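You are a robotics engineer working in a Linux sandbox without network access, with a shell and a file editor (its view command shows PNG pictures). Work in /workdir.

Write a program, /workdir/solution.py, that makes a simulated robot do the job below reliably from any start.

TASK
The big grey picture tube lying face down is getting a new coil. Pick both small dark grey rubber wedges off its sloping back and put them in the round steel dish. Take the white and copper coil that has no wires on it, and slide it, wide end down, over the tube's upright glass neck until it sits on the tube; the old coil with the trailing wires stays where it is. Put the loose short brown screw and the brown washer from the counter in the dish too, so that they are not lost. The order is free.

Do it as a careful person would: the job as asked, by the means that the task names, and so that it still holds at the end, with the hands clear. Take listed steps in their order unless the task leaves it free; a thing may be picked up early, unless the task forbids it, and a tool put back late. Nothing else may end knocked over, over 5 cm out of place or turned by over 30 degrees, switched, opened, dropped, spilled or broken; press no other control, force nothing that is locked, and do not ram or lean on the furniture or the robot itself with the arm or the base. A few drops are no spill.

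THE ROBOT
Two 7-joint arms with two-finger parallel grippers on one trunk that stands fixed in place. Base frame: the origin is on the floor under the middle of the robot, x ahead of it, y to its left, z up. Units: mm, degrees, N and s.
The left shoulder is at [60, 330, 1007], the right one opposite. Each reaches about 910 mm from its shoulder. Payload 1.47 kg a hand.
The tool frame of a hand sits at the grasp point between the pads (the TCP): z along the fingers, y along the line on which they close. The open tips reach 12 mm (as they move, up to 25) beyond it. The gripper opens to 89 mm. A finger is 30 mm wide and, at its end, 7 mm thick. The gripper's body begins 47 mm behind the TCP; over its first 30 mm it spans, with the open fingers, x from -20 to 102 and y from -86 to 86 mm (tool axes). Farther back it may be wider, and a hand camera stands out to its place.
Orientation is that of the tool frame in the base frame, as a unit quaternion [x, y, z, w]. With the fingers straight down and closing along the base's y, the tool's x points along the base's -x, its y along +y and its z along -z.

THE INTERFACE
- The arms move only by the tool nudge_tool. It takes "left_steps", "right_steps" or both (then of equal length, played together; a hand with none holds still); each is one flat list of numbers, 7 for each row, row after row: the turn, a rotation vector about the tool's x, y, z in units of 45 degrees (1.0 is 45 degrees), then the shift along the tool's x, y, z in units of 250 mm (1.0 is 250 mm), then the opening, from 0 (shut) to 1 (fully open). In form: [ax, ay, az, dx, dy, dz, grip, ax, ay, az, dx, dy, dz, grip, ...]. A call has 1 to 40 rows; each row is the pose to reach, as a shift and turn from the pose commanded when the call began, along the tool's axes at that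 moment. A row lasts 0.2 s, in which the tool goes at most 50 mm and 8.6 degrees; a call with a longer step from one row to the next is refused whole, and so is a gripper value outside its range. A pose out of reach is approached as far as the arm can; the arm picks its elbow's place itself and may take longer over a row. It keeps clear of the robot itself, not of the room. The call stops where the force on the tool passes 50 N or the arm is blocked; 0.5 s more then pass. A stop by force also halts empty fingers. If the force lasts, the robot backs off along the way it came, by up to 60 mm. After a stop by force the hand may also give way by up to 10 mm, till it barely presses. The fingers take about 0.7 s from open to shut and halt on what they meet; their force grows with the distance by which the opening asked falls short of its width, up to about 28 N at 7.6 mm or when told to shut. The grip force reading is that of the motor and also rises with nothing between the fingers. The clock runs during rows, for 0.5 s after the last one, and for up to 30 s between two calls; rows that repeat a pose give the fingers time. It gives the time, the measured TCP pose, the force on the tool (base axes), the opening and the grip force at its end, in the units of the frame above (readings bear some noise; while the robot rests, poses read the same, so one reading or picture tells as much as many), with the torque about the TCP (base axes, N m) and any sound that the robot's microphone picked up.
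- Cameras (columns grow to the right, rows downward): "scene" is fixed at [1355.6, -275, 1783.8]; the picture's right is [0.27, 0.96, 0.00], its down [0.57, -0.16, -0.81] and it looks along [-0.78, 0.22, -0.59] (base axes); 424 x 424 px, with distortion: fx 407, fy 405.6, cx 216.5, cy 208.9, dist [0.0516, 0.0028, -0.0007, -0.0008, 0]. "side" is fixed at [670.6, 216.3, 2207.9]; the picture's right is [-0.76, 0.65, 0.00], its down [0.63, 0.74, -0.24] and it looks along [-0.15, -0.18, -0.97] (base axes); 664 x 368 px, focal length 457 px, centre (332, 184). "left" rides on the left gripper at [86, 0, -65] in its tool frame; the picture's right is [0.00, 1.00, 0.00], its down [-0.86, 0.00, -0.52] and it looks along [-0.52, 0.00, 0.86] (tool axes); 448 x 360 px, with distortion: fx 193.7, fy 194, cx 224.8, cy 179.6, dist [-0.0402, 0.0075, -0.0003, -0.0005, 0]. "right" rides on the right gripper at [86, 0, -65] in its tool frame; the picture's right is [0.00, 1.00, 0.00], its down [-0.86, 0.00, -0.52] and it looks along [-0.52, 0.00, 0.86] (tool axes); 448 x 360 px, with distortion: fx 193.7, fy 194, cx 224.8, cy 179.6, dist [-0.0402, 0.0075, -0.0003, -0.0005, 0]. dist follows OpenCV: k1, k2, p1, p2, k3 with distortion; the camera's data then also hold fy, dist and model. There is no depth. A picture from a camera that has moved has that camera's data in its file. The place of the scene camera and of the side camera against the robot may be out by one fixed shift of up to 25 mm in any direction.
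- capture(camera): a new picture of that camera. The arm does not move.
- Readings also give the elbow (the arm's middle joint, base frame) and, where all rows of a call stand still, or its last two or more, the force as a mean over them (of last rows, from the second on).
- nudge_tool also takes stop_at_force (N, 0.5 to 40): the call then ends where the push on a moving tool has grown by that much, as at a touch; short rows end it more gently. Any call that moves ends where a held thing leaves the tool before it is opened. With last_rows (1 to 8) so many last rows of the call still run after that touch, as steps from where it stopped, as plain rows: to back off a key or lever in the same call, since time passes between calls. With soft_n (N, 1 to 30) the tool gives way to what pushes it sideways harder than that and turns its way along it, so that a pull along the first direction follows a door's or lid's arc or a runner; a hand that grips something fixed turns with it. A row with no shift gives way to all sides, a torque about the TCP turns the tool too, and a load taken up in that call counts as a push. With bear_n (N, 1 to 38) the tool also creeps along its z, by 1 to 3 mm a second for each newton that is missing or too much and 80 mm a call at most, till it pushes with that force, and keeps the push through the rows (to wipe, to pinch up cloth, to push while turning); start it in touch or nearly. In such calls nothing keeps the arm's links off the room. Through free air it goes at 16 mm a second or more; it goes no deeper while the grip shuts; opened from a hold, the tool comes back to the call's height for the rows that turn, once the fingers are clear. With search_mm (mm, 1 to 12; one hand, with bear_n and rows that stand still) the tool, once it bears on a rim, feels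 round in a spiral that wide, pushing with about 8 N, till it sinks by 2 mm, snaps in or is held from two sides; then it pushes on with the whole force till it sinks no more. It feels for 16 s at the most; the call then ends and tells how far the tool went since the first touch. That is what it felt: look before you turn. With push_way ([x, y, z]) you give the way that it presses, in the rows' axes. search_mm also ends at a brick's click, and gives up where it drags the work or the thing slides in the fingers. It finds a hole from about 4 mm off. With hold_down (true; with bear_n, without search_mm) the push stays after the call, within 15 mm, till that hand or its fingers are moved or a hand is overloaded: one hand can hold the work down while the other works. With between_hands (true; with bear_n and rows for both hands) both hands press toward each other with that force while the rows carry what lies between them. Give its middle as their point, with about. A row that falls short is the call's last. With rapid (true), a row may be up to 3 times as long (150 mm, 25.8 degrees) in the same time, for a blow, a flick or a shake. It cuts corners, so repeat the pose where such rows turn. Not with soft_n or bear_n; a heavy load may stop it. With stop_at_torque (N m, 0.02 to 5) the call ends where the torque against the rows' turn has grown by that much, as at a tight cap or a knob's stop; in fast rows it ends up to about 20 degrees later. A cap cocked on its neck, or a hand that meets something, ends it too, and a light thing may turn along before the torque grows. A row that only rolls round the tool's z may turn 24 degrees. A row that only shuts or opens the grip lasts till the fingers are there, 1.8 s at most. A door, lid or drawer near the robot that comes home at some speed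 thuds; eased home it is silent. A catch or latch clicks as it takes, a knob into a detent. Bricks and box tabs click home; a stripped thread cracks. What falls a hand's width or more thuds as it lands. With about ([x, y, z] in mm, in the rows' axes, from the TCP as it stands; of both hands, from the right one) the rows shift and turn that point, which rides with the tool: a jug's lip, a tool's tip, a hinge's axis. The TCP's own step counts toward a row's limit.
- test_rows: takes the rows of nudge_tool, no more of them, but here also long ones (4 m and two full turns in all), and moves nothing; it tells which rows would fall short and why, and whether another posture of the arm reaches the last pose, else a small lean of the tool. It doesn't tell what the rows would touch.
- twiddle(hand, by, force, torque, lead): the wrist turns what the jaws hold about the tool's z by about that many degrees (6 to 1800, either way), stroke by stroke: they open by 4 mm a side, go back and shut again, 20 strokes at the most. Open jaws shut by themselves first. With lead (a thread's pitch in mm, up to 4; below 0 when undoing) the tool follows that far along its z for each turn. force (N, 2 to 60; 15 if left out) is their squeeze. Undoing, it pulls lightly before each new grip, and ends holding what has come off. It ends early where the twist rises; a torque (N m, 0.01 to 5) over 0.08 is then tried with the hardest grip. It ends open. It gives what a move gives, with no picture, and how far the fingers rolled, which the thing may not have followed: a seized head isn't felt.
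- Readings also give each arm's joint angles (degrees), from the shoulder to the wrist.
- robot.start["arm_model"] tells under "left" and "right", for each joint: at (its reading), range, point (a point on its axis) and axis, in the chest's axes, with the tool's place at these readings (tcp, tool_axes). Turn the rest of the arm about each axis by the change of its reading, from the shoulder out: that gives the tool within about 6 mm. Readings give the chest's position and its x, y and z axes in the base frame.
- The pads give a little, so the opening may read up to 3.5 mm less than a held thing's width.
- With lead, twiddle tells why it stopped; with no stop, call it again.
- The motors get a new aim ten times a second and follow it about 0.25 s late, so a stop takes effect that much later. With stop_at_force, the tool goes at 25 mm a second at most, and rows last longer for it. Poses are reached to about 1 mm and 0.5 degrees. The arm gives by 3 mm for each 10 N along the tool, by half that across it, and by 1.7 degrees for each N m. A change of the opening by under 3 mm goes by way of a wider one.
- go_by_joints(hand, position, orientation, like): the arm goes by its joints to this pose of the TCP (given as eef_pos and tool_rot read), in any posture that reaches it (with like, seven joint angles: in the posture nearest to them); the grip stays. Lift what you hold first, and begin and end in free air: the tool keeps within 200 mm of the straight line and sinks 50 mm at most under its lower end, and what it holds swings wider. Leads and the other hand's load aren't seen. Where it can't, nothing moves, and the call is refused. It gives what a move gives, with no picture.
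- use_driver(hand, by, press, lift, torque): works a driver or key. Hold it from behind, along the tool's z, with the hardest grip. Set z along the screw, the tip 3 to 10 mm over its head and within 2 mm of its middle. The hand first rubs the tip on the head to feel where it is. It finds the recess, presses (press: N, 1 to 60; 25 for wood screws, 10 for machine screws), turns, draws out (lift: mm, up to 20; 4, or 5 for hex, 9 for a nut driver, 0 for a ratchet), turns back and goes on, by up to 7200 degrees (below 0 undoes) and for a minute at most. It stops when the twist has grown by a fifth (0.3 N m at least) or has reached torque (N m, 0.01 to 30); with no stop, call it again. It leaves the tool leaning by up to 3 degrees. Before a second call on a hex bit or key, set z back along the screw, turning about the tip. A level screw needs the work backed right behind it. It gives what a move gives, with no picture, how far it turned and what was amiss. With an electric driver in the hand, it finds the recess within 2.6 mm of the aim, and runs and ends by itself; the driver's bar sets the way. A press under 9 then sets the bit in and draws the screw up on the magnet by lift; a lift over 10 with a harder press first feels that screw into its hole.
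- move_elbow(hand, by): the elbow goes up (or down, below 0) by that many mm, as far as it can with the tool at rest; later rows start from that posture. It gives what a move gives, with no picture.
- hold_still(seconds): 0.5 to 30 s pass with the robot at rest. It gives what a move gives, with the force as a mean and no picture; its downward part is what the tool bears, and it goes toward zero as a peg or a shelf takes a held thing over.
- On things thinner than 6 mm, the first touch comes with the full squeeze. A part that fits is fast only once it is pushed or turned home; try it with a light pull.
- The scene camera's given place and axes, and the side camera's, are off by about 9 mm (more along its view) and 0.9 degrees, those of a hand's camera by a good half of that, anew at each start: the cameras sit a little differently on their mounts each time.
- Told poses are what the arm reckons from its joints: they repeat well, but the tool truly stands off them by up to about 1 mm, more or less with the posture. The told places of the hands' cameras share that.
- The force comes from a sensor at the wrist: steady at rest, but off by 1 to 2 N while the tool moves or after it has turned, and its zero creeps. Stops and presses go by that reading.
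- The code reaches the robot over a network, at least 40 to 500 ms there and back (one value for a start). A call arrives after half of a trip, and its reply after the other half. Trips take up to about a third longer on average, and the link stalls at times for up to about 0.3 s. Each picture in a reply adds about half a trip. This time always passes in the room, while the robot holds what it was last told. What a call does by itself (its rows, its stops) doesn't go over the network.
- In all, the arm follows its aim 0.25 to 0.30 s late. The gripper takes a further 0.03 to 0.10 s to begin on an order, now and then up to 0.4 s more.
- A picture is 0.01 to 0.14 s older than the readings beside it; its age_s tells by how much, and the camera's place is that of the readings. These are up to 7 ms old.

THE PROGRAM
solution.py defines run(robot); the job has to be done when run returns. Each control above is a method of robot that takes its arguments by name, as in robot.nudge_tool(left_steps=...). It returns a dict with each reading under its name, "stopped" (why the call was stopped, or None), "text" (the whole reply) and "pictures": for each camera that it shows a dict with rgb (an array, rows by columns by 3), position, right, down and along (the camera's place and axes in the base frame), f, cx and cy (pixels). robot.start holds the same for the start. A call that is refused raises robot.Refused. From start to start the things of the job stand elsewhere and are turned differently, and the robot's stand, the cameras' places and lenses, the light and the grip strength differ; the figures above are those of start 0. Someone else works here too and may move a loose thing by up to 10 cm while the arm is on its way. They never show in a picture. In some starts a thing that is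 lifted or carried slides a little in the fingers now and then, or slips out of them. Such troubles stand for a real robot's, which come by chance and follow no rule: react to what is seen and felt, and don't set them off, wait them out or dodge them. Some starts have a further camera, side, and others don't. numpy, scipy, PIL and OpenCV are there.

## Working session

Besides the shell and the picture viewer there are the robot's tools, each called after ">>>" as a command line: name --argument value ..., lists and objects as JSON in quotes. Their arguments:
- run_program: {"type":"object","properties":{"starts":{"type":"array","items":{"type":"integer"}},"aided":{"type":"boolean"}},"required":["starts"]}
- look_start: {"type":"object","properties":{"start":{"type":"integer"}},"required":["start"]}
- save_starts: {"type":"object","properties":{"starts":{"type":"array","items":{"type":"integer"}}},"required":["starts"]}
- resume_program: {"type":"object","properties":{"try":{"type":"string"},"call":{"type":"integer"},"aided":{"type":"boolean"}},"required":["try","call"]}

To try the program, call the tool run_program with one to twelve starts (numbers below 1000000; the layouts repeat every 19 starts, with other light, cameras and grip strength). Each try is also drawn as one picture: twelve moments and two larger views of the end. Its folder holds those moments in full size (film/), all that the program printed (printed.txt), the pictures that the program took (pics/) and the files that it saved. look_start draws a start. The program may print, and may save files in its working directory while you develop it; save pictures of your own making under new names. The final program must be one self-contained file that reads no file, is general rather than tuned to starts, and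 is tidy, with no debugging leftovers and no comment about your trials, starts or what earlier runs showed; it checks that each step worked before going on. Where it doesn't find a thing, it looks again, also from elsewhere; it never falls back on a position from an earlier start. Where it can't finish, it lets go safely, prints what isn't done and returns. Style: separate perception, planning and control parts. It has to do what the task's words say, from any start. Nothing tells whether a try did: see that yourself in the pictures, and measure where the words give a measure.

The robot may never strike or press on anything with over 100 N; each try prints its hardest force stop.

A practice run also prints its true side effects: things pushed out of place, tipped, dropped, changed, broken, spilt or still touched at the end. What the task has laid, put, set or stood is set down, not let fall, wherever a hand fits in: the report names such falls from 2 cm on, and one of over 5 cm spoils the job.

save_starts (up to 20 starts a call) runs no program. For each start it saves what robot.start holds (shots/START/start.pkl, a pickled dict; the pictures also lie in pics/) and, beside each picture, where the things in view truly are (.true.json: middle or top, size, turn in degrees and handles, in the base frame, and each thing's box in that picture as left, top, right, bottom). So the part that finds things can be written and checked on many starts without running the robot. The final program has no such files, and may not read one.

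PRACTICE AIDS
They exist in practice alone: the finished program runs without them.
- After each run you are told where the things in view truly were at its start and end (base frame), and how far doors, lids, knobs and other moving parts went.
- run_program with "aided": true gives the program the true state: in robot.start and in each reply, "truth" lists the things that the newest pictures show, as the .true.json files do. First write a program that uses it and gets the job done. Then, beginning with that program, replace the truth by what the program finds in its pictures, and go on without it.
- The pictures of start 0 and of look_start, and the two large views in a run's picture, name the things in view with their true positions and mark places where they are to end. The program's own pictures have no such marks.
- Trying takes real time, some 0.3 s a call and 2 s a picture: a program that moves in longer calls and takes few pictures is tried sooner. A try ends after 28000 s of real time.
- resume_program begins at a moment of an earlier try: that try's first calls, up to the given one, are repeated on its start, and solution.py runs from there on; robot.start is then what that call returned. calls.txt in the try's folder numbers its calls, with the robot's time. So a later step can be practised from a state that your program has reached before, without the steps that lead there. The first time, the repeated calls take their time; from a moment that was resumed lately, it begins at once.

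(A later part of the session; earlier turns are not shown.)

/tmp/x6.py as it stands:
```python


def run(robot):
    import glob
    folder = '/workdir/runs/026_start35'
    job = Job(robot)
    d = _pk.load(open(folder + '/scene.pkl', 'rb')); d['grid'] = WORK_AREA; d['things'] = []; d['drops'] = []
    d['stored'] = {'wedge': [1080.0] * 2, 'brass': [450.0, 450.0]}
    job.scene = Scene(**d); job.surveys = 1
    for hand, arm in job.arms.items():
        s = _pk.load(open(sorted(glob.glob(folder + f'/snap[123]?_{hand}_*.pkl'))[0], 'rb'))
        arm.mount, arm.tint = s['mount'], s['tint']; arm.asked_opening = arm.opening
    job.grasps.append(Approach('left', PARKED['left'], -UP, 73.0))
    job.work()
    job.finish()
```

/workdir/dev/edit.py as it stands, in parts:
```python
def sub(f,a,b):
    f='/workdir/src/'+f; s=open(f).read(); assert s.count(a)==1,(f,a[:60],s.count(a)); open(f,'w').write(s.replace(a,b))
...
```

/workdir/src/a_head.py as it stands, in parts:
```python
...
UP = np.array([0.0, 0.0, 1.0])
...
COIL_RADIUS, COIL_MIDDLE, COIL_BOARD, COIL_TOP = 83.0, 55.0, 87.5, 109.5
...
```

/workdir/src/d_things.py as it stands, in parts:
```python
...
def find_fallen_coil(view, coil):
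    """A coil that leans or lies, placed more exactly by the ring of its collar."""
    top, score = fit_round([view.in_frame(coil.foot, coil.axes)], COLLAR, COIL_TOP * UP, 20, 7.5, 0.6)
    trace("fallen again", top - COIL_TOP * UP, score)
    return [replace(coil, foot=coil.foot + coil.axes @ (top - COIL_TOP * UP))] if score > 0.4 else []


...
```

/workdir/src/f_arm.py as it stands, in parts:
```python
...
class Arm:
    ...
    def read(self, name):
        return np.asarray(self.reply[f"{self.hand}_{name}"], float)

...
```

```bash
cd /workdir && cat src/e_plan.py
```

```text
# ======================================================================================
# Planning
# ======================================================================================

UPPER_ARM, FOREARM, WRIST_BACK, WRIST_ASIDE = 298.0, 351.0, 247.0, 76.0
GRASP_OPENING = {"brass": 46.0, "wedge": 42.0, "coil": 73.0}
RELEASE_GAP = {"brass": 9.0, "wedge": 9.0, "coil": 18.0}
CARRY_GAP = {"brass": 12.0, "wedge": 18.0, "coil": 20.0}
# The tool's tilt, how far the fingers' rear corner stands behind the thing, and the cost.
BRASS_GRASPS = ((0, 15, 0.0), (6, 6, 0.5), (12, 4, 1.0), (20, 3, 1.7), (30, 2, 2.5), (0, 4, 1.5), (0, 26, 1.5))


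def other_hand(hand):
    return HANDS[1 - HANDS.index(hand)]


def balls(x, y, z, radius):
    """Spheres (x, y, z, radius) that fill a box, rounding off its edges."""
    lines = [np.linspace(low + radius, high - radius, int(np.ceil((high - low) / radius / 1.3)) - 1)
             if high - low > 2.7 * radius else [(low + high) / 2] for low, high in (x, y, z)]
    return np.array([(*centre, radius) for centre in itertools.product(*lines)])


HAND_BALLS = np.vstack([balls((-38, 42), (-53, 53), (-150, -47), 22),
                        balls((-68, -30), (-22, 22), (-122, -73), 13),
                        balls((40, 102), (-22, 22), (-130, -60), 14),
                        [(0, 0, -z, 48) for z in (175, 210, 247)]])
NO_LOAD = np.zeros((0, 4))


def finger_balls(opening):
    half, tip = opening / 2, tip_reach(opening)
    one = np.vstack([balls((-15, 15), (half, half + 8), (tip - 16, tip), 4),
                     balls((-15, 15), (half, half + 14), (tip - 42, tip - 12), 7),
                     balls((-16, 16), (half + 2, half + 36), (-66, tip - 40), 13)])
    return np.vstack([one, one * [1, -1, 1, 1]])


def arm_balls(hand, pose):
    """Spheres for wrist and forearm with the elbow up, and how much reach the arm has to spare."""
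    shoulder, along = SHOULDERS[hand], pose.R[:, 2]
    flange = pose.p - WRIST_BACK * along
    outward = heading(azimuth_of(flange - shoulder))
    aside = unit(outward - (outward @ along) * along)
    wrist = flange - WRIST_ASIDE * aside
    span, line = np.linalg.norm(wrist - shoulder), unit(wrist - shoulder)
    foot = (span ** 2 + UPPER_ARM ** 2 - FOREARM ** 2) / (2 * span)
    rise = np.sqrt(max(UPPER_ARM ** 2 - foot ** 2, 0.0))
    elbow = shoulder + foot * line + rise * unit(UP - line[2] * line)
    centres = [*np.linspace(wrist, elbow, 7), *(wrist + k * np.cross(along, aside) for k in (-50, 50))]
    return np.column_stack([centres, np.full(len(centres), 55.0)]), UPPER_ARM + FOREARM - span


class Obstacles:
    """Distances to everything on the counter, but for one thing that is to be taken."""

    LEVELS = np.arange(0.0, NECK_HEIGHT + 7.0, 7.0)

    def __init__(self, scene, without=None):
        self.grid, self.counter = scene.grid, scene.counter
        heights = np.maximum(scene.tube, scene.clutter)
        solids = [(scene.dish, (0, 60, 62, 75, 76), (DISH_FLOOR, DISH_FLOOR, DISH_RIM, DISH_RIM, 0))]
        for thing in scene.things + scene.fitted:
            if thing is not without:
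                solids.append((thing.middle, *self._outline(thing, thing.foot[2] - scene.counter)))
        for middle, radii, tops in solids:
            heights = np.maximum(heights, np.interp(self.grid.distance_from(middle), radii, tops))
        cells = [cv2.distanceTransform(np.uint8(heights < level - 3.5), cv2.DIST_L2, 5) for level in self.LEVELS]
        self.aside = self.grid.cell * np.minimum(np.dstack(cells), 1000.0)
        self.inland = self.grid.cell * ndimage.distance_transform_edt(scene.extent)

    @staticmethod
    def _outline(thing, foot):
        if thing.fallen:
            return (60, 90, 91), (foot + COIL_RADIUS + 10, foot + 50, 0)
        if thing.kind == "coil":
            tops = foot + np.array([COIL_TOP, COIL_TOP, 95, 30, 20])
            return (0, 25, 57, 70, COIL_RADIUS, COIL_RADIUS + 1), (*tops, 0)
        radius = WEDGE_LENGTH / 2 if thing.kind == "wedge" else 13.0
        return (radius, radius + 1), (foot + 20, 0)

    def gap(self, spheres, over=-np.inf):
        """The least distance from any of some spheres to an obstacle that stands over a height."""
        above = np.maximum(spheres[:, 2:3] - self.counter - self.LEVELS, 0.0)
        distances = np.hypot(self.aside[self.grid.index(spheres)], above)
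        distances = distances[:, self.counter + self.LEVELS > over].min(1, initial=1000.0)
        return float(np.min(distances - spheres[:, 3]))

    def room(self, hand, pose, fingers, load=NO_LOAD, touching=False):
        """The gaps that the fingers (with their load) and the rest of the arm have, and spare reach.

        Fingers that are touching down need no gap from what they stand on.
        """
        arm, spare = arm_balls(hand, pose)
        R = pose.R

        def placed(spheres):
            return np.column_stack([pose.p + spheres[:, :3] @ R.T, spheres[:, 3]])

        fingers = placed(np.vstack([fingers, load]))
        return (self.gap(fingers, fingers[:, 2].min() + 8.0 if touching else -np.inf),
                self.gap(np.vstack([placed(HAND_BALLS), arm])), spare)


@dataclass(frozen=True)
class Approach:
    """A way to bring a hand down on something: from far by near, then along way into contact."""
    hand: str
    contact: Pose
    way: np.ndarray
    opening: float
    cost: float = 0.0
    stand_off: float = 36.0

    def shifted(self, by):
        return replace(self, contact=self.contact.shifted(by))

    @property
    def near(self):
        return self.contact.shifted(-self.stand_off * self.way)

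    @property
    def far(self):
        return self.near.shifted(-90.0 * self.contact.R[:, 2])


@dataclass(frozen=True)
class Hold:
    """A thing in a hand."""
    hand: str
    kind: str
    foot: np.ndarray  # the middle of its underside, in the tool frame
    tilt: float       # the tool's tilt at which it is level
    turned: float     # its azimuth less the tool's
    width: float

    @classmethod
    def of(cls, hand, thing, pose, width):
        level = Pose.of(pose.p, thing.axes.T @ pose.R)
        return cls(hand, thing.kind, (thing.foot - pose.p) @ pose.R, level.tilt,
                   wrapped(thing.azimuth - level.azimuth), width)

    def balls(self):
        """Spheres for the thing, in the tool frame."""
        level = np.array({
            "brass": [(0, 0, 12, 13)],
            "wedge": [(*(along * heading(self.turned) + 9 * UP), 10) for along in (-14, 0, 14)],
            "coil": [(*(60 * heading(a) + 21 * UP), 23) for a in range(0, 360, 30)] + [(0, 0, 60, 58)],
        }[self.kind])
        return np.column_stack([self.foot + level[:, :3] @ tool_axes(0.0, self.tilt), level[:, 3]])


def cheapest(approaches, obstacles):
    """The approach that is in reach and clear at the least cost, tight spots counted in; or None."""
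    best = None
    for approach in sorted(approaches, key=lambda a: a.cost):
        if best and approach.cost >= best.cost:
            break
        fingers, risk = finger_balls(approach.opening), 0.0
        for pose in (approach.contact, approach.near, approach.far):
            finger_gap, arm_gap, spare = obstacles.room(approach.hand, pose, fingers,
                                                        touching=pose is approach.contact)
            ease = min(finger_gap / 6.0, arm_gap / 20.0, (spare - 4.0) / 25.0, 1.0)
            risk = max(risk, 4.0 * (1 - ease) ** 2 if ease > 0.1 else np.inf)
            if np.isinf(risk):
                break
        if approach.cost + risk < (best.cost if best else np.inf):
            best = replace(approach, cost=approach.cost + risk)
    return best


def azimuths_for(hand, place, widest, step):
    """Azimuths round the arm's own direction to a place, each with a cost for its twist."""
    toward = azimuth_of(place - SHOULDERS[hand])
    return [(toward + twist, 0.6 * (twist / widest) ** 2)
            for twist in np.arange(-widest, widest + 1, step) if abs(toward + twist) < 175]


def grasps(hand, thing):
    """The ways to put a hand's open fingers either side of a thing, down on what lies under them."""
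    opening = GRASP_OPENING[thing.kind]

    def approach(azimuth, tilt, corner, cost, way=None):
        pose = Pose(corner, azimuth, tilt)
        pose = pose.shifted(-pose.R @ (-15.0, 0.0, tip_reach(opening)))
        return Approach(hand, pose, pose.R[:, 2] if way is None else way, opening, cost)

    def on_collar(azimuth, tilt, cost):
        corner = thing.foot + COIL_BOARD * UP + 1.5 * heading(azimuth)
        return approach(azimuth, tilt, corner, cost + abs(tilt - 60) / 8, -UP)

    if thing.fallen:
        upright = [on_collar(azimuth, tilt, 0.0) for azimuth in range(0, 360, 10) for tilt in (55, 65, 75)]
        turned = [(grasp, grasp.contact.turned(thing.foot, thing.axes)) for grasp in upright]
        return [replace(grasp, contact=pose, way=pose.R[:, 2], cost=grasp.cost / 2 + abs(pose.bank) / 40)
                for grasp, pose in turned if abs(pose.bank) < 65 and abs(pose.azimuth) < 172]
    if thing.kind == "coil":
        return [on_collar(azimuth, tilt, cost)
                for azimuth, cost in azimuths_for(hand, thing.foot, 36, 12) for tilt in (55, 60, 65)]
    if thing.kind == "brass":
        return [approach(azimuth, tilt, thing.foot - behind * heading(azimuth), cost + extra)
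                for azimuth, cost in azimuths_for(hand, thing.foot, 135, 15)
                for tilt, behind, extra in BRASS_GRASPS]
    found, toward = [], azimuth_of(thing.foot - SHOULDERS[hand])
    for sense, behind in ((1, 13.0), (-1, 8.0)):
        azimuth, slope = wrapped(thing.azimuth + 90 * (1 - sense)), sense * thing.slope
        corner = thing.foot - behind * (heading(azimuth) + np.tan(np.radians(slope)) * UP)
        found += [approach(azimuth, slope + lean, corner,
                           abs(lean - 20) / 20 + abs(azimuth - toward) / 90 + (sense < 0))
                  for lean in (0, 10, 20, 28, 36, 42) if abs(azimuth - toward) < 135]
    return found


def plan_lifts(thing, pose, scene):
    """Routes that lift a gripped thing, to be tried in turn until it comes loose.

    Small things go up to over the dish's rim. Wedges stick to the tube, and are peeled off by
    tipping them about one end.
    """
    rise = 25.0 if thing.kind == "coil" else max(scene.counter + DISH_RIM + 12 - thing.foot[2], 25.0)
    lifted = pose.shifted(rise * UP)
    if thing.kind != "wedge" or scene.tube[scene.grid.index(thing.foot)] == 0:
        return [[lifted]] * 2
    to_end = WEDGE_LENGTH / 2 * (heading(thing.azimuth) + np.tan(np.radians(thing.slope)) * UP)
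    to_end *= np.sign(to_end @ heading(pose.azimuth))
    return [[pose.turned(thing.foot - np.sign(angle) * to_end, leaning(pose.azimuth, angle)).shifted(6.0 * UP), lifted]
            for angle in (12.0, -12.0, 20.0)]


def plan_righting(hold, start, obstacles):
    """A clear way that turns a coil upright in the air, about its middle; or None."""
    fingers, load = finger_balls(hold.width), hold.balls()
    middle = start.p + start.R @ (hold.foot + COIL_MIDDLE * tool_axes(0.0, hold.tilt)[2])
    toward = azimuth_of(middle - SHOULDERS[hold.hand])
    for rise, draw, twist in itertools.product((35, 70, 120), (0, 50, 100), (0, 30, -30)):
        swing = start.R @ turn_between(start.R, tool_axes(toward + twist, hold.tilt))
        route = [start.turned(middle, turn(share * swing)).shifted(rise * UP - draw * heading(toward))
                 for share in np.linspace(0, 1, 19)]
        if (all(a.steps_to(b, np.inf, 40.0) < 1 for a, b in zip(route, route[1:]))
                and all(min(obstacles.room(hold.hand, pose, fingers, load)) > 10.0 for pose in route)):
            return route
    return None


def set_downs(hold, spot, widest=36, step=12):
    """The ways to set a held thing down with its foot on a spot."""
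    leans = {"coil": (0,), "brass": (0, -12, 12, 24), "wedge": (0, -10, -20, 10, 20)}[hold.kind]
    opening, found = hold.width + RELEASE_GAP[hold.kind], []
    for (azimuth, cost), lean in itertools.product(azimuths_for(hold.hand, spot, widest, step), leans):
        pose = Pose(spot, azimuth, hold.tilt + lean)
        pose = pose.shifted(-pose.R @ hold.foot)
        pose = pose.shifted(max(spot[2] + tip_drop(opening, pose.tilt) - pose.p[2], 0.0) * UP)
        found.append(Approach(hold.hand, pose, -UP, opening, cost + abs(lean) / 20,
                              25.0 if hold.kind == "coil" else 40.0))
    return found


def plan_storing(hold, scene, obstacles):
    """Set a thing on the dish's floor: off the middle, to leave room, and beside what lies there."""
    taken = np.any([DISH_GRID.distance_from((0, 0)) > 64, *scene.contents.values()], axis=0)
    free, found = ndimage.distance_transform_edt(~taken), []
    along = (-12, 0, 12) if hold.kind == "wedge" else (-3, 3)
    for offset in [r * heading(a) for r in (16, 26) for a in range(0, 360, 30)] + [np.zeros(3)]:
        for approach in set_downs(hold, scene.dish + offset + DISH_FLOOR * UP, 60, 30):
            pose, half = approach.contact, approach.opening / 2 + 7
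            tips = np.array([(x, y, tip_reach(approach.opening))
                             for x in (-15, 0, 15) for y in (-half, half)]) @ pose.R.T + pose.p - scene.dish
            if np.hypot(tips[:, 0], tips[:, 1]).max() > DISH_ROOM:
                continue
            own = offset + np.outer(along, heading(pose.azimuth + hold.turned))
            gap = min(free[DISH_GRID.index(own)].min() - 10, free[DISH_GRID.index(tips)].min(), 6.0)
            cost = approach.cost + (6.0 - gap) / 4 - np.linalg.norm(offset) / 26
            found.append(replace(approach, cost=cost))
    return cheapest(found, obstacles)


def plan_close_look(scene, place, turned):
    """An approach from whose far pose an empty hand looks down on a place, turned by about an angle."""
    spot = at_height(place, scene.counter + scene.tube[scene.grid.index(place)] + 40.0)
    views = [Approach(hand, Pose(spot, azimuth + turned, tilt), -UP, 30.0, cost + tilt / 20, 48.0)
             for hand in HANDS for azimuth, cost in azimuths_for(hand, spot, 45, 15) for tilt in (0, 20)]
    return cheapest(views, Obstacles(scene))


def plan_seating(hold, scene, obstacles):
    """Bring the coil over the neck; its contact pose has the coil's foot just over the neck's tip."""
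    over = [replace(approach, stand_off=0.0) for approach in set_downs(hold, scene.neck + 22 * UP)]
    return cheapest(over, obstacles)


def plan_standing(hold, scene, obstacles, taker, near):
    """Set a thing on a free spot of the counter, near a place, from which a given hand can take it."""
    grid, radius = scene.grid, COIL_RADIUS if hold.kind == "coil" else 45.0
    free = np.minimum(obstacles.aside[..., 1], obstacles.inland)
    reach = np.maximum(*(grid.distance_from(SHOULDERS[hand]) for hand in (hold.hand, taker)))
    costs = (np.maximum(radius + 35 - free, 0) / 20 + np.maximum(reach, 550) / 200
             + grid.distance_from(near) / 600)
    costs, best = np.where(free > radius + 8, costs, np.inf), None
    for _ in range(40):
        cell = np.unravel_index(np.argmin(costs), costs.shape)
        if np.isinf(costs[cell]) or (best and costs[cell] > best.cost):
            break
        spot = at_height(grid.place(cell), scene.counter)
        put = cheapest(set_downs(hold, spot), obstacles)
        take = put and cheapest(grasps(taker, Thing(hold.kind, spot, put.contact.azimuth + hold.turned)),
                                obstacles)
        if take and (best is None or put.cost + take.cost + costs[cell] < best.cost):
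            best = replace(put, cost=put.cost + take.cost + costs[cell])
        costs[grid.distance_from(spot) < 25] = np.inf
    return best


def plan_delivery(hold, scene, obstacles):
    return (plan_seating if hold.kind == "coil" else plan_storing)(hold, scene, obstacles)


def plan_taking(thing, scene, tried=()):
    """The best grasp, by a hand that can also deliver the thing if there is one; or None.

    Grasps like those that were tried in vain count as dearer.
    """
    obstacles, options = Obstacles(scene, thing), []
    for hand in HANDS:
        fresh = [replace(grasp, cost=grasp.cost + sum(
            0.7 for old in tried if old.hand == hand and old.contact.steps_to(grasp.contact, 60, 8) < 1))
            for grasp in grasps(hand, thing)]
        grasp = cheapest(fresh, obstacles)
        if grasp:
            hold = Hold.of(hand, thing, grasp.contact, GRASP_OPENING[thing.kind] - 19)
            if thing.fallen and not plan_righting(hold, grasp.contact.shifted(25.0 * UP), obstacles):
                continue
            delivery = plan_delivery(hold, scene, obstacles)
            options.append((grasp.cost + (delivery.cost if delivery else 20.0), grasp))
    return min(options, key=lambda option: option[0])[1] if options else None


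def plan_route(hand, start, goal, obstacles, opening):
    """The shortest clear way of an empty hand among straight, arched and drawn-in ones; or None."""
    fingers = finger_balls(opening)

    def ease(pose):
        finger_gap, arm_gap, spare = obstacles.room(hand, pose, fingers)
        return np.array([min(finger_gap, arm_gap), spare])

    def via(share, rise, draw, turned):
        p = start.toward(goal, share).p
        p = at_height(p, max(start.p[2], goal.p[2]) + rise) - draw * heading(azimuth_of(p - SHOULDERS[hand]))
        return replace(start.toward(goal, turned), p=p)

    routes = [[]]
    for rise, draw in itertools.product((-100, 0, 50, 100, 170), (0, 70, 150, 250)):
        routes += [[via(share, rise, draw, share)] for share in (0.0, 0.3, 0.5, 0.7, 1.0)]
        routes += [[via(a, rise, draw, 0.0), via(b, rise, draw, 1.0)] for a, b in ((0, 1), (0.2, 0.8))]
    routes = [[start, *vias, goal] for vias in routes
              if all(pose.p[2] >= min(start.p[2], goal.p[2]) for pose in vias)]
    routes.sort(key=length_of)
    ends = ease(start), ease(goal)
    for wanted in ((45.0, 20.0), (25.0, 8.0), (10.0, 4.0)):
        def passable(pose):
            least = [end - 2.0 + 0.25 * np.linalg.norm(pose.p - at.p) * np.array([1.0, 0.0])
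                     for end, at in zip(ends, (start, goal))]
            return np.all(ease(pose) >= np.min([wanted, *least], axis=0))

        for route in routes:
            if all(passable(pose) for pose in spaced(route, 20, 6)):
                return route[1:]
    return None


def length_of(route):
    return np.linalg.norm(np.diff([pose.p for pose in route], axis=0), axis=1).sum()


def plan_carry(hold, start, goal, obstacles):
    """A short way that keeps a load low over what lies under it, and over the counter; or None."""
    fingers, load = finger_balls(hold.width), hold.balls()

    def ease(pose):
        return np.array(obstacles.room(hold.hand, pose, fingers, load))

    wanted = CARRY_GAP[hold.kind], np.clip(min(ease(start)[1], ease(goal)[1]) - 1.0, 12.0, 30.0)

    def lowest_clear(pose):
        low, high = min(start.p[2], goal.p[2]) - 4.0, obstacles.counter + 560.0
        while high - low > 4.0:
            middle = (low + high) / 2
            clear = np.all(ease(replace(pose, p=at_height(pose.p, middle)))[:2] >= wanted)
            low, high = (low, middle) if clear else (middle, high)
        return high

    shares = np.linspace(0, 1, 2 + int(start.steps_to(goal, 15, 6)))
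    span, aside = apart(start.p, goal.p), heading(azimuth_of(goal.p - start.p) + 90)
    best, least = None, np.inf
    for bend in (0.0, 0.15, -0.15, 0.3, -0.3):
        track = [start.toward(goal, s).shifted(4 * s * (1 - s) * bend * span * aside) for s in shares]
        z = np.array([lowest_clear(pose) for pose in track])
        z = np.max(z - 3.0 * span * np.abs(shares[:, None] - shares), axis=1)
        z = np.minimum(np.maximum.accumulate(np.maximum(z, start.p[2] * (shares == 0))),
                       np.maximum.accumulate(np.maximum(z, goal.p[2] * (shares == 1))[::-1])[::-1])
        route = [start, *(replace(pose, p=at_height(pose.p, h)) for pose, h in zip(track, z)), goal]
        places = np.array([pose.p for pose in track])
        cost = length_of(route) + 10 * np.maximum(40 - obstacles.inland[obstacles.grid.index(places)], 0).mean()
        if cost < least and all(ease(pose)[2] > 3.0 for pose in route):
            best, least = route[1:], cost
    return best
```

```bash
cd /workdir && cat src/f_arm.py; cat dev/build.sh dev/rec.sh dev/drop.sh dev/debug.py
```

```text
# ======================================================================================
# Control
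# ======================================================================================

ELBOW_UP = [0.0, -46.0, 0.0, 114.0, 0.0, 68.0, 0.0]
HELD_WIDTH = {"wedge": (8.0, 25.0), "brass": (3.0, 31.0), "coil": (33.0, 67.0)}


class Setback(Exception):
    """A step did not work as planned."""


class Replan(Setback):
    """A step has to be planned anew, on what has just been seen."""


class Slip(Setback):
    """A thing has left the fingers."""

    def __init__(self, kind, place):
        super().__init__(f"the {NAMES[kind]} slipped out of the fingers")
        self.drop = kind, place


class Arm:
    """One arm with its gripper and camera. Every move is checked and raises Setback if it fails."""

    def __init__(self, robot, hand):
        self.robot, self.hand, self.reply = robot, hand, robot.start
        self.asked_opening = FULL_OPENING
        self.mount, self.tint = np.zeros(6), np.ones(3)
        self.hold = None
        self.way_out = []  # poses that lead from among the things back to free air

    def read(self, name):
        return np.asarray(self.reply[f"{self.hand}_{name}"], float)

    @property
    def opening(self):
        return float(self.read("opening"))

    @property
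    def pose(self):
        return Pose.of(self.read("eef_pos"), Rotation.from_quat(self.read("tool_rot")).as_matrix())

    def look(self):
        view = View(self.hand, self.robot.capture(camera=self.hand)["pictures"][self.hand], self.opening)
        view.set_mount(self.mount)
        view.set_tint(self.tint)
        return view

    def unfold(self, pose):
        """Go to a pose in the elbow-up posture that the planning assumes."""
        self.reply = self.robot.go_by_joints(hand=self.hand, position=pose.p.tolist(), like=ELBOW_UP,
                                             orientation=Rotation.from_matrix(pose.R).as_quat().tolist())
        self._arrive(pose, self.reply["stopped"])

    def reaches(self, poses):
        return not any("fall short" in key for key in self.robot.test_rows(**self._steps(poses)))

    def glide(self, route, step=40.0, flowing=False):
        """Go through some poses in free air, easing into each, or flowing through to the last."""
        route = [self.pose, *route]
        legs = [route] if flowing else zip(route, route[1:])
        stopped = self._nudge([pose for leg in legs for pose in spaced(leg, step, 7.5, eased=True) + [leg[-1]]])
        self._arrive(route[-1], stopped)

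    def feel(self, *route, force=4.0, step=3.0):
        """Go slowly through some poses; True if a touch or a pull ended the move."""
        stopped = self._nudge(spaced([self.pose, *route], step, 2.0) + [route[-1]], stop_at_force=force)
        if stopped and ("force" in stopped or "blocked" in stopped):
            return True
        self._arrive(route[-1], stopped)
        return False

    def creep(self, goal):
        """Go slowly to a pose close to things, on a way on which nothing should be touched."""
        if all(self.feel(goal, force=6.0, step=10.0) for _ in range(2)):
            raise Setback("something is in the hand's way")

    def search(self, width, force):
        """Bear down and feel round in a spiral until the load sinks."""
        self._nudge([self.pose] * 3, bear_n=force, search_mm=width, push_way=(-UP @ self.pose.R).tolist())

    def grip(self, opening):
        self.asked_opening = opening
        self.reply = self.robot.nudge_tool(**{f"{self.hand}_steps": [0.0] * 6 + [opening / FULL_OPENING]})

    def release(self):
        hold, self.hold = self.hold, None
        self.grip(min(max(self.opening, hold.width) + RELEASE_GAP[hold.kind], FULL_OPENING))

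    def _steps(self, poses):
        p, R = self.read("eef_pos"), Rotation.from_quat(self.read("tool_rot")).as_matrix()
        rows = [[*turn_between(R, pose.R) / (np.pi / 4), *(pose.p - p) @ R / 250.0,
                 self.asked_opening / FULL_OPENING] for pose in poses]
        return {f"{self.hand}_steps": np.ravel(rows).tolist()}

    def _nudge(self, poses, **options):
        """Play rows; returns why they stopped, if they did."""
        for first in range(0, len(poses), 40):
            self.reply = self.robot.nudge_tool(**self._steps(poses[first:first + 40]), **options)
            stopped = self.reply["stopped"]
            trace("  ", self.hand[0], self.pose.p, round(self.pose.azimuth), round(self.pose.tilt), self.opening, self.read("force"), (stopped or "")[:90])
            if self.hold and ("left the tool" in (stopped or "")
                              or self.opening < HELD_WIDTH[self.hold.kind][0]):
                kind = self.hold.kind
                self.release()
                raise Slip(kind, self.pose.p)
            if stopped:
                return stopped
        return None

    def _arrive(self, goal, stopped):
        """Make up for a small lag at the end of a move, and check that the hand is there."""
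        if not stopped and 1 < self.pose.steps_to(goal, 6.0, 3.0) < 5:
            stopped = self._nudge(spaced([self.pose, goal], 10.0, 3.0) + [goal] * 2)
        if stopped or self.pose.steps_to(goal, 6.0, 3.0) > 1:
            raise Setback(f"the {self.hand} hand did not arrive: {stopped or 'out of reach'}")
cd /workdir; cat src/[a-z]_*.py dev/debug.py "$@" > solution.py; python3 -c "import ast;ast.parse(open('/workdir/solution.py').read())"
#!/bin/sh
sed "s/@RUN@/$1/" /workdir/dev/x6.py > /tmp/x6.py; sh /workdir/dev/build.sh /tmp/x6.py
#!/bin/sh
# drop.sh RUN FRACTION RECOVER
sed "s/@RUN@/$1/; s/@F@/$2/; s/@RECOVER@/${3:-False}/" /workdir/dev/x5.py > /tmp/x5.py; sh /workdir/dev/build.sh /tmp/x5.py


import pickle as _pk
_n = [0]
def _look(self):
    pic = self.robot.capture(camera=self.hand)["pictures"][self.hand]
    import sys
    tag = sys._getframe(1).f_code.co_name
    _pk.dump({'pic': pic, 'rd': {k: v for k, v in self.reply.items() if k not in ('pictures', 'text')}, 'mount': self.mount, 'tint': self.tint}, open(f'snap{_n[0]:02d}_{self.hand}_{tag}.pkl', 'wb'))
    trace('snap', _n[0], tag, 't', self.reply['t']); _n[0] += 1
    view = View(self.hand, pic, self.opening)
    view.set_mount(self.mount)
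    view.set_tint(self.tint)
    return view
Arm.look = _look
_finish = Job.finish
def _fin(self):
    if self.scene: _pk.dump(self.scene.__dict__ | {'grid': None, 'things': [t.__dict__ for t in self.scene.things], 'fitted': []}, open('scene.pkl', 'wb'))
    _finish(self)
Job.finish = _fin

_print = print
def print(*a, **k):
    _print(*a, **k)
    if 'file' not in k: _print(*a, file=open('trace.txt', 'a'))
```

```bash
cd /workdir && cat src/g_job.py
```

```text
def poses(*rows):
    return [Pose(np.array(row[:3], float), *row[3:]) for row in rows]


PARKED = dict(zip(HANDS, poses((360, 400, 1350, 0, 45), (360, -400, 1350, 0, 45))))
LOOKOUTS = [  # high over the counter; successive surveys take these sets in turn
    {"left": poses((400, 330, 1330, 0, 45), (480, 110, 1330, 35, 48),
                   (540, 300, 1330, 0, 25), (460, 480, 1330, -40, 55)),
     "right": poses((400, -330, 1330, 0, 45), (520, -110, 1320, -35, 42),
                    (620, -260, 1290, 5, 28), (470, -480, 1300, 45, 55))},
    {"left": poses((430, 220, 1330, 20, 48), (480, 40, 1320, -25, 40),
                   (560, 180, 1330, -5, 30), (520, 420, 1340, -15, 35)),
     "right": poses((430, -420, 1300, 15, 38), (580, -380, 1280, -10, 30),
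                    (540, -130, 1300, 5, 25), (470, -160, 1320, 40, 48))}]
WORK_AREA = Grid((380, -750), (1100, 700), 3.0)
TIP_PLAY = {"wedge": 2.5, "brass": 0.0, "coil": 3.5}  # the tips advance as the fingers shut
PASSES, MOST_SETBACKS = 2, 4  # setbacks for each kind of thing in a pass


class Job:
    """The steps of the work, their order, and what to do when one fails."""

    def __init__(self, robot):
        self.arms = {hand: Arm(robot, hand) for hand in HANDS}
        self.troubles = (Setback, robot.Refused)
        self.scene, self.surveys = None, 0
        self.grasps = []  # all that were tried

    # ---- looking ----

    def survey(self):
        """Look over the counter with both hands and find all that is still to be moved."""
        views = []
        for arm in self.arms.values():
            self.park(arm)
        for hand, arm in self.arms.items():
            arm.grip(0.0)
            for pose in LOOKOUTS[self.surveys % len(LOOKOUTS)][hand]:
                arm.glide([pose], 48.0)
                views.append(arm.look())
            arm.glide([PARKED[hand]], 48.0)
        self.surveys += 1
        scene = self.scene or self.set_up(views)
        middle, scene.things = (650.0, -100.0), []
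        scene.fitted = find_fitted_coil(views, scene) if self.grasps else []
        scene.things = [] if scene.fitted else find_coil(views, scene, middle, 750)
        dish = find_dish(views, scene, middle, 480)
        if dish is None:
            raise Setback("the dish is not in sight")
        scene.dish = dish
        if not scene.fitted and not scene.things:
            scene.things = fit_coil(views, scene)
        if self.scene is None:
            map_counter(views, scene)
            self.scene = scene
        self.note_lost(views, middle, 580)
        trace("survey", [(t.kind, t.foot.round().tolist()) for t in scene.things], scene.stored)
        for place in [scene.dish] + [place for _, place in scene.drops[-2:]]:
            if any(self.lost(kind) for kind in AREA_SEEN):
                self.look_closely(place)

    def set_up(self, views):
        """Calibrate the cameras on the first views, and find the counter and the tube."""
        for view in views:
            view.set_mount(np.zeros(6))
        mounts, features = calibrate(views)
        counter = counter_height(features)
        for hand, arm in self.arms.items():
            own = [view for view in views if view.hand == hand]
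            arm.mount, arm.tint = mounts[hand], counter_tint(own, WORK_AREA.points(counter))
            for view in own:
                view.set_tint(arm.tint)
        tube = find_tube(views, WORK_AREA, counter)
        if tube is None:
            raise Setback("the tube's neck is not in sight")
        trace("counter", counter, "neck", tube[0])
        return Scene(WORK_AREA, tube[0][2] - NECK_HEIGHT, *tube)

    def note_lost(self, views, near, reach):
        """Note the places of lost small things that some views show."""
        things = self.scene.things
        for kind in filter(self.lost, AREA_SEEN):
            things += [seen for seen in FINDERS[kind](views, self.scene, near, reach)
                       if all(apart(seen.foot, thing.foot) > 15 for thing in things)][:self.lost(kind)]

    def look_closely(self, place):
        """Look for lost things at and round a place, from another side after each survey."""
        approach = plan_close_look(self.scene, place, (0.0, 50.0, -50.0)[self.surveys % 3])
        if approach:
            arm = self.arms[approach.hand]
            self.go_to(arm, approach)
            view = arm.look()
            if self.grasps and place is self.scene.dish:
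                self.count_stored(view)
            self.note_lost([view], place, 200)

    def count_stored(self, view):
        """Count lost things as stored where the dish shows that much more of their kind."""
        scene = self.scene
        dish = find_dish([view], scene, scene.dish, 125)
        if dish is None:
            raise Setback("the dish is not where it was seen")
        scene.dish, scene.contents = dish, dish_contents(view, dish)
        for kind, mask in scene.contents.items():
            grown = mask.sum() - sum(scene.stored[kind])
            count = min(int(grown / AREA_SEEN[kind] + 0.58), self.lost(kind))
            trace("count", kind, int(mask.sum()), int(grown), count)
            scene.stored[kind] += [float(grown / count) for _ in range(count)]

    def find_again(self, arm, thing):
        """Correct a thing's place from a close look; returns the shift, and whether it was moved."""
        others = [other for other in self.scene.of_kind(thing.kind) if other is not thing]
        found = (find_fallen_coil(arm.look(), thing) if thing.fallen else
                 FINDERS[thing.kind]([arm.look()], self.scene, thing.foot, 125))
        found = [seen for seen in found if all(apart(seen.foot, other.foot) > 12 for other in others)]
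        if not found:
            raise Setback(f"the {NAMES[thing.kind]} is not where it was seen")
        seen = min(found, key=lambda seen: apart(seen.foot, thing.foot))
        shift, turned = seen.foot - thing.foot, wrapped(seen.azimuth - thing.azimuth)
        thing.foot, thing.azimuth, thing.slope = seen.foot, seen.azimuth, seen.slope
        return shift, np.linalg.norm(shift) > 7 or abs(turned) > 10

    def find_collar(self, arm, view):
        """Measure how the coil lies in the hand; returns the middle of its collar's top."""
        pose = arm.pose
        expected = pose.p + pose.R @ arm.hold.foot + COIL_TOP * UP
        top, score = fit_round([view], COLLAR, expected, 12, 7.5, 0.5)
        trace("collar", top - expected, score)
        if score < 0.4:
            raise Setback("the coil's collar is not in sight between the fingers")
        arm.hold = replace(arm.hold, foot=(top - COIL_TOP * UP - pose.p) @ pose.R)
        return top

    # ---- getting about ----

    def travel(self, arm, goal):
        """Take an empty hand to a pose; from a tight spot it rises first."""
        obstacles = Obstacles(self.scene)
        for rise in (0.0, 60.0, 120.0):
            start = arm.pose.shifted(rise * UP)
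            route = plan_route(arm.hand, start, goal, obstacles, arm.opening)
            if route:
                arm.glide([start] * (rise > 0) + route, 45.0)
                return
        raise Setback(f"the {arm.hand} hand has no clear way")

    def go_to(self, arm, approach):
        """Take an empty hand to the far pose of an approach, with the other one out of the way."""
        self.park(self.arms[other_hand(arm.hand)])
        arm.grip(approach.opening)
        self.travel(arm, approach.far)

    def carry(self, arm, goal):
        route = plan_carry(arm.hold, arm.pose, goal, Obstacles(self.scene))
        if route is None:
            raise Setback(f"there is no clear way for the {NAMES[arm.hold.kind]}")
        arm.glide(route, 25.0, flowing=True)

    def back_out(self, arm):
        route, arm.way_out = arm.way_out, []
        if route:
            arm.glide(route, 20.0)

    def park(self, arm):
        self.back_out(arm)
        if self.scene is None:
            arm.glide([PARKED[arm.hand]])
        elif arm.pose.steps_to(PARKED[arm.hand], 10, 5) > 1:
            self.travel(arm, PARKED[arm.hand])

    def touch_down(self, arm, approach, early, late):
        """Go on from near until a touch, which has to come about where it is expected."""
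        for _ in range(2):
            touched = arm.feel(approach.contact.shifted((late + 3) * approach.way))
            beyond = (arm.pose.p - approach.contact.p) @ approach.way
            trace("touch", touched, beyond)
            if beyond > -3.0:
                break
        if not touched:
            raise Setback("nothing was felt where a touch was expected")
        if not -early < beyond < late:
            raise Setback(f"the touch came {beyond:+.0f} mm from where it was expected")

    # ---- taking ----

    def aim_at(self, thing):
        """Bring an open hand near a thing, looking again until it is where the grasp expects it.

        If it twice shows from the far pose but not from the near one, the far look has to do.
        """
        tried, unseen_before = list(self.grasps), False
        for _ in range(5):
            grasp = plan_taking(thing, self.scene, tried)
            if grasp is None:
                raise Setback(f"no hand can get at the {NAMES[thing.kind]}")
            arm = self.arms[grasp.hand]
            trace("grasp", thing.kind, grasp.hand, grasp.contact.p, grasp.contact.azimuth, grasp.contact.tilt, grasp.cost)
            self.grasps.append(grasp)
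            self.go_to(arm, grasp)
            if not arm.reaches([grasp.near, grasp.contact]):
                tried.append(grasp)
                continue
            shift, moved = self.find_again(arm, thing)
            if moved:
                continue
            grasp = grasp.shifted(shift)
            arm.way_out = [grasp.far]
            arm.creep(grasp.near)
            try:
                shift, moved = self.find_again(arm, thing)
            except Setback:
                shift, moved, unseen_before = np.zeros(3), not unseen_before, True
            if not moved:
                return arm, grasp.shifted(shift)
            self.back_out(arm)
        raise Setback(f"the {NAMES[thing.kind]} does not stay in reach")

    def take(self, thing):
        arm, grasp = self.aim_at(thing)
        arm.glide([grasp.near])
        arm.way_out = [grasp.near, grasp.far]
        if thing.fallen:  # it would give way to a touch
            arm.feel(grasp.contact)
        else:
            self.touch_down(arm, grasp, early=8.0, late=10.0)
        play = -TIP_PLAY[thing.kind] * grasp.way
        if play.any():
            arm.glide([arm.pose.shifted(play)])
        arm.grip(0.0)
        least, most = HELD_WIDTH[thing.kind]
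        trace("held", arm.opening)
        if not least < arm.opening < most:
            arm.grip(grasp.opening)
            raise Setback(f"the fingers did not close on the {NAMES[thing.kind]}")
        arm.hold = Hold.of(arm.hand, thing, grasp.contact.shifted(play), arm.opening)
        self.scene.things = [other for other in self.scene.things if other is not thing]
        if all(arm.feel(*lift, force=25.0) for lift in plan_lifts(thing, arm.pose, self.scene)):
            arm.hold = None
            arm.grip(grasp.opening)
            raise Setback(f"the {NAMES[thing.kind]} does not come loose")
        arm.way_out = []
        if thing.fallen:
            self.set_upright(arm)
        elif thing.kind == "coil":
            self.find_collar(arm, arm.look())

    def set_upright(self, arm):
        """Turn a fallen coil upright and stand it on the counter, to be gripped anew."""
        route = plan_righting(arm.hold, arm.pose, Obstacles(self.scene))
        if route is None:
            raise Setback("there is no room to turn the coil upright")
        arm.glide(route, 20.0, flowing=True)
        self.find_collar(arm, arm.look())
        can_seat = plan_seating(arm.hold, self.scene, Obstacles(self.scene))
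        self.stand(arm, arm.hand if can_seat else other_hand(arm.hand))

    # ---- setting down ----

    def deliver(self, arm):
        """Bring the held thing to its place, or else to where the other hand can take it over."""
        approach = plan_delivery(arm.hold, self.scene, Obstacles(self.scene))
        if approach is None:
            self.stand(arm, other_hand(arm.hand))
        elif arm.hold.kind == "coil":
            self.seat(arm, approach)
        else:
            self.store(arm, approach)

    def let_go(self, arm, way_out):
        """Open the hand on a thing that stands and draw back; tells where the thing stands."""
        hold, pose = arm.hold, arm.pose
        arm.way_out = way_out
        arm.release()
        self.back_out(arm)
        return Thing(hold.kind, pose.p + pose.R @ hold.foot, wrapped(pose.azimuth + hold.turned))

    def stand(self, arm, taker):
        """Stand the held thing on a free spot of the counter, for a given hand to take."""
        self.back_out(arm)
        approach = plan_standing(arm.hold, self.scene, Obstacles(self.scene), taker, arm.pose.p)
        if approach is None:
            raise Setback(f"there is no free spot for the {NAMES[arm.hold.kind]}")
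        trace("stand", approach.contact.p, approach.contact.azimuth, approach.contact.tilt, approach.cost)
        self.carry(arm, approach.near)
        arm.way_out = [approach.near]
        self.touch_down(arm, approach, early=12.0, late=12.0)
        thing = self.let_go(arm, [approach.near, approach.far])
        self.scene.things.append(replace(thing, foot=at_height(thing.foot, self.scene.counter)))

    def store(self, arm, approach):
        """Set the held thing on the dish's floor and see that it lies there."""
        scene, kind = self.scene, arm.hold.kind
        trace("store", approach.contact.p, approach.contact.azimuth, approach.contact.tilt, approach.cost)
        self.carry(arm, approach.near)
        dish = find_dish([arm.look()], scene, scene.dish, 125)
        if dish is None or apart(dish, scene.dish) > 8:
            arm.glide([approach.far], 20.0)
            dish = find_dish([arm.look()], scene, scene.dish, 125)
        if dish is None:
            raise Setback("the dish is not where it was seen")
        shift, scene.dish = dish - scene.dish, dish
        if np.linalg.norm(shift) > 8:
            raise Replan("the dish has been moved")
        approach = approach.shifted(shift / 2)
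        arm.glide([approach.near], 20.0)
        arm.way_out = [approach.near]
        self.touch_down(arm, approach, early=22.0, late=8.0)
        self.let_go(arm, [approach.near, approach.far])
        missing = self.missing(kind)
        self.count_stored(arm.look())
        if self.missing(kind) == missing:
            raise Setback(f"the {NAMES[kind]} is not to be seen in the dish")

    def centre_on_neck(self, arm, within):
        """With the neck's tip under the collar, shift until it is seen in its middle."""
        for _ in range(5):
            view = arm.look()
            top = self.find_collar(arm, view)
            tip, score = fit_round([view], NECK_TIP, self.scene.neck, 10, 0, 0.4)
            trace("tip", tip - top, score)
            if score < 0.45 or apart(tip, top) < within:
                return
            arm.glide([arm.pose.shifted(at_height(tip - top, 0.0))])

    def seat(self, arm, approach):
        """Slide the coil down the neck, and let go only once the tube bears it."""
        neck = self.scene.neck

        def depth():
            pose = arm.pose
            return neck[2] - COIL_TOP - (pose.p + pose.R @ arm.hold.foot)[2]

        def at_depth(wanted):
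            return arm.pose.shifted((depth() - wanted) * UP)

        def sink():
            return arm.feel(at_depth(SEATED_DEPTH + 14.0), force=5.0)

        self.carry(arm, approach.contact)
        arm.glide([arm.pose.shifted(at_height(neck - self.find_collar(arm, arm.look()), 0.0))])
        arm.way_out = [arm.pose]
        for attempt in range(4):
            for stage, within in ((-34.0, 1.5), (-8.0, 0.45)):
                arm.feel(at_depth(stage), force=6.0, step=10.0)
                self.centre_on_neck(arm, within)
            touched = sink()
            if touched and depth() < SEATED_DEPTH - 8.0:
                if attempt > 0:
                    arm.search(width=4.0, force=6.0)
                touched = sink()
            trace("seat", touched, depth())
            if touched and abs(depth() - SEATED_DEPTH) < 8.0:
                break
            arm.glide([at_depth(-36.0)], 10.0)
        else:
            raise Setback("the coil does not slide down the neck")
        self.let_go(arm, [arm.pose.shifted(-90.0 * arm.pose.R[:, 2])])
        self.scene.fitted = find_fitted_coil([arm.look()], self.scene)
        if not self.scene.fitted:
            raise Setback("the coil is not to be seen on the tube")

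    def lower(self, arm):
        """As a last resort, lower the held thing onto what lies under it and let go there."""
        start = arm.pose
        arm.feel(replace(start, p=at_height(start.p, self.scene.counter)), step=6.0)
        self.let_go(arm, [start, start.shifted(-60.0 * start.R[:, 2])])

    # ---- the whole ----

    def missing(self, kind):
        """How many things of a kind are not in their place yet."""
        if self.scene is None:
            return WANTED[kind]
        return WANTED[kind] - len(self.scene.fitted if kind == "coil" else self.scene.stored[kind])

    def lost(self, kind):
        """How many of the missing things have no known place."""
        return self.missing(kind) - len(self.scene.of_kind(kind))

    def holding(self):
        return next((arm for arm in self.arms.values() if arm.hold), None)

    def advance(self, kind):
        """Do the next step for one kind of thing."""
        if self.holding():
            self.deliver(self.holding())
        elif self.scene.of_kind(kind):
            self.take(min(self.scene.of_kind(kind), key=lambda thing: sum(
                apart(grasp.contact.p, thing.foot) < 40 for grasp in self.grasps)))
        else:
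            raise Setback(f"no {NAMES[kind]} is in sight")

    def empty_hands(self):
        """Stand a held thing on the counter, or failing that on what lies under it."""
        for step in (lambda arm: self.stand(arm, arm.hand),) * 2 + (self.lower,):
            if self.holding():
                self.attempt(step, self.holding())

    def attempt(self, step, *arguments):
        """Do a step; returns what went wrong, if anything did."""
        try:
            step(*arguments)
        except self.troubles as trouble:
            print(f"Setback: {trouble}.")
            if isinstance(trouble, Slip):
                self.scene.drops.append(trouble.drop)
            return trouble
        return None

    def refresh(self):
        self.empty_hands()
        self.survey()

    def work(self):
        """Go through the kinds in order; after a setback, put the load down and look anew."""
        for hand, arm in self.arms.items():
            self.attempt(arm.unfold, PARKED[hand])
        stale = True
        for kind in list(WANTED) * PASSES:
            setbacks = 0
            while self.missing(kind) and setbacks < MOST_SETBACKS:
                trouble = self.attempt(self.refresh) if stale else self.attempt(self.advance, kind)
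                stale = trouble is not None and not isinstance(trouble, Replan)
                setbacks += trouble is not None

    def finish(self):
        """Leave the hands empty and clear, and tell how far the job has come."""
        self.empty_hands()
        for arm in self.arms.values():
            self.attempt(self.park, arm)
        undone = [f"{self.missing(kind)} x {NAMES[kind]}" for kind in WANTED if self.missing(kind)]
        print("Not in place: " + ", ".join(undone) + "." if undone else
              "Done: the coil sits on the tube; the wedges, the screw and the washer are in the dish.")


def run(robot):
    job = Job(robot)
    try:
        job.work()
    finally:
        job.finish()
```

```bash
cd /workdir && cat dev/edit.py dev/x6.py dev/x5.py && python3 - <<'E'
exec(open('dev/edit.py').read())
sub('src/d_things.py','COLLAR, COIL_TOP * UP, 20, 7.5, 0.6)','COLLAR, COIL_TOP * UP, 20, 0, 0.6)')
sub('src/d_things.py','(top - COIL_TOP * UP))] if score > 0.4 else []','(top - COIL_TOP * UP))] if score > 0.35 else []')
E
grep -n "def find_fallen_coil" -A6 src/d_things.py; cat dev/t36.py
```

```text
def sub(f,a,b):
    f='/workdir/src/'+f; s=open(f).read(); assert s.count(a)==1,(f,a[:60],s.count(a)); open(f,'w').write(s.replace(a,b))
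def between(f,a,b,new):
    f='/workdir/src/'+f; s=open(f).read(); assert s.count(a)==1,(f,a,s.count(a)); i=s.index(a); j=s.index(b,i+1) if b else len(s); open(f,'w').write(s[:i]+new+s[j:])


def run(robot):
    import glob
    folder = '/workdir/runs/@RUN@'
    job = Job(robot)
    d = _pk.load(open(folder + '/scene.pkl', 'rb')); d['grid'] = WORK_AREA; d['things'] = []; d['drops'] = []
    d['stored'] = {'wedge': [1080.0] * 2, 'brass': [450.0, 450.0]}
    job.scene = Scene(**d); job.surveys = 1
    for hand, arm in job.arms.items():
        s = _pk.load(open(sorted(glob.glob(folder + f'/snap[123]?_{hand}_*.pkl'))[0], 'rb'))
        arm.mount, arm.tint = s['mount'], s['tint']; arm.asked_opening = arm.opening
    job.grasps.append(Approach('left', PARKED['left'], -UP, 73.0))
    job.work()
    job.finish()


def resumed_job(robot, folder, snap):
    """Dev only: a Job in the state of an earlier run, with the coil in the left hand."""
    import glob
    job = Job(robot)
    d = _pk.load(open(folder + '/scene.pkl', 'rb')); d['grid'] = WORK_AREA; d['things'] = []; d['drops'] = []
    d['stored'] = {'wedge': d['stored']['wedge'], 'brass': [450.0, 450.0]}
    job.scene = Scene(**d); job.surveys = 1
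    for hand, arm in job.arms.items():
        s = _pk.load(open(sorted(glob.glob(folder + f'/snap[123]*_{hand}_*.pkl'))[0], 'rb'))
        arm.mount, arm.tint = s['mount'], s['tint']
    arm = job.arms['left']; arm.asked_opening = 0.0
    pose = arm.pose
    arm.hold = Hold.of('left', Thing('coil', pose.p + 6 * heading(pose.azimuth) - 109 * UP), pose, arm.opening)
    job.grasps.append(Approach('left', pose, -UP, 73.0))
    job.find_collar(arm, arm.look())
    return job, arm


def run(robot):
    job, arm = resumed_job(robot, '/workdir/runs/@RUN@', 0)
    obstacles = Obstacles(job.scene)
    goal = plan_seating(arm.hold, job.scene, obstacles).contact
    route = plan_carry(arm.hold, arm.pose, goal, obstacles)
    rows = spaced([arm.pose, *route], 25.0, 7.5, eased=True)
    whole = length_of([arm.pose] + rows)
    k = next(k for k in range(1, len(rows)) if length_of([arm.pose] + rows[:k + 1]) > @F@ * whole)
    print('length', whole, 'rows', len(rows), 'drop at', k, rows[k].p + rows[k].R @ arm.hold.foot - job.scene.neck)
    steps = np.reshape(arm._steps(rows[:k + 2])['left_steps'], (-1, 7))
    steps[k - 1:, 6] = 1.0
    arm.hold = None; arm.asked_opening = FULL_OPENING
    arm.reply = robot.nudge_tool(left_steps=steps.ravel().tolist())
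    print(arm.reply['text'][-300:])
    job.scene.drops.append(('coil', arm.pose.p))
    if @RECOVER@:
        job.attempt(job.park, arm); job.work()
        job.finish()
    else:
        job.attempt(job.survey)
178:def find_fallen_coil(view, coil):
179-    """A coil that leans or lies, placed more exactly by the ring of its collar."""
180-    top, score = fit_round([view.in_frame(coil.foot, coil.axes)], COLLAR, COIL_TOP * UP, 20, 7.5, 0.6)
181-    trace("fallen again", top - COIL_TOP * UP, score)
182-    return [replace(coil, foot=coil.foot + coil.axes @ (top - COIL_TOP * UP))] if score > 0.4 else []
183-
184-
exec(open('/workdir/dev/t31.py').read().split("if __name__=='__main__'")[0])
import time
def trace(*a): pass
def tryit(sc,coil):
    sc.things=[coil]; t=time.time(); g=plan_taking(coil,sc)
    if not g: return None
    hold=Hold.of(g.hand,coil,g.contact,55.); ob=Obstacles(sc,coil)
    route=plan_righting(hold,g.contact.shifted(25*UP),ob)
    sc.things=[]; st=plan_standing(hold,sc,Obstacles(sc),other_hand(g.hand),route[-1].p); sc.things=[coil]
    way=plan_route(g.hand,PARKED[g.hand],g.far,Obstacles(sc),73.)
    return g.hand,r(g.contact.angles,0),round(hold.tilt),round(g.cost,1),'rise',r(route[0].p-g.contact.p,0),'stand',st and r(st.contact.p,0),'way',bool(way),round(time.time()-t,1)
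if __name__=='__main__':
  for k in range(5):
    V,sc,c=case(k); print(CASES[k],tryit(sc,fit_coil(V,sc)[0]))
  run='/workdir/runs/025_start26'; sc=lscene(run); V=[lv(f) for f in snaps(run)[32:40]]; print(run,tryit(sc,fit_coil(V,sc)[0]))
  sc=lscene('/workdir/runs/033_start37')
  for c in ((793,-195),(680,-330)):
    for az in range(0,360,30):
        coil=Thing('coil',np.array([*c,951.])-55*leaning(az,116)[:,2],az,116.); print(c,az,tryit(sc,coil))Traceback (most recent call last):
  File "<stdin>", line 2, in <module>
  File "<string>", line 2, in sub
FileNotFoundError: [Errno 2] No such file or directory: '/workdir/src/src/d_things.py'
```

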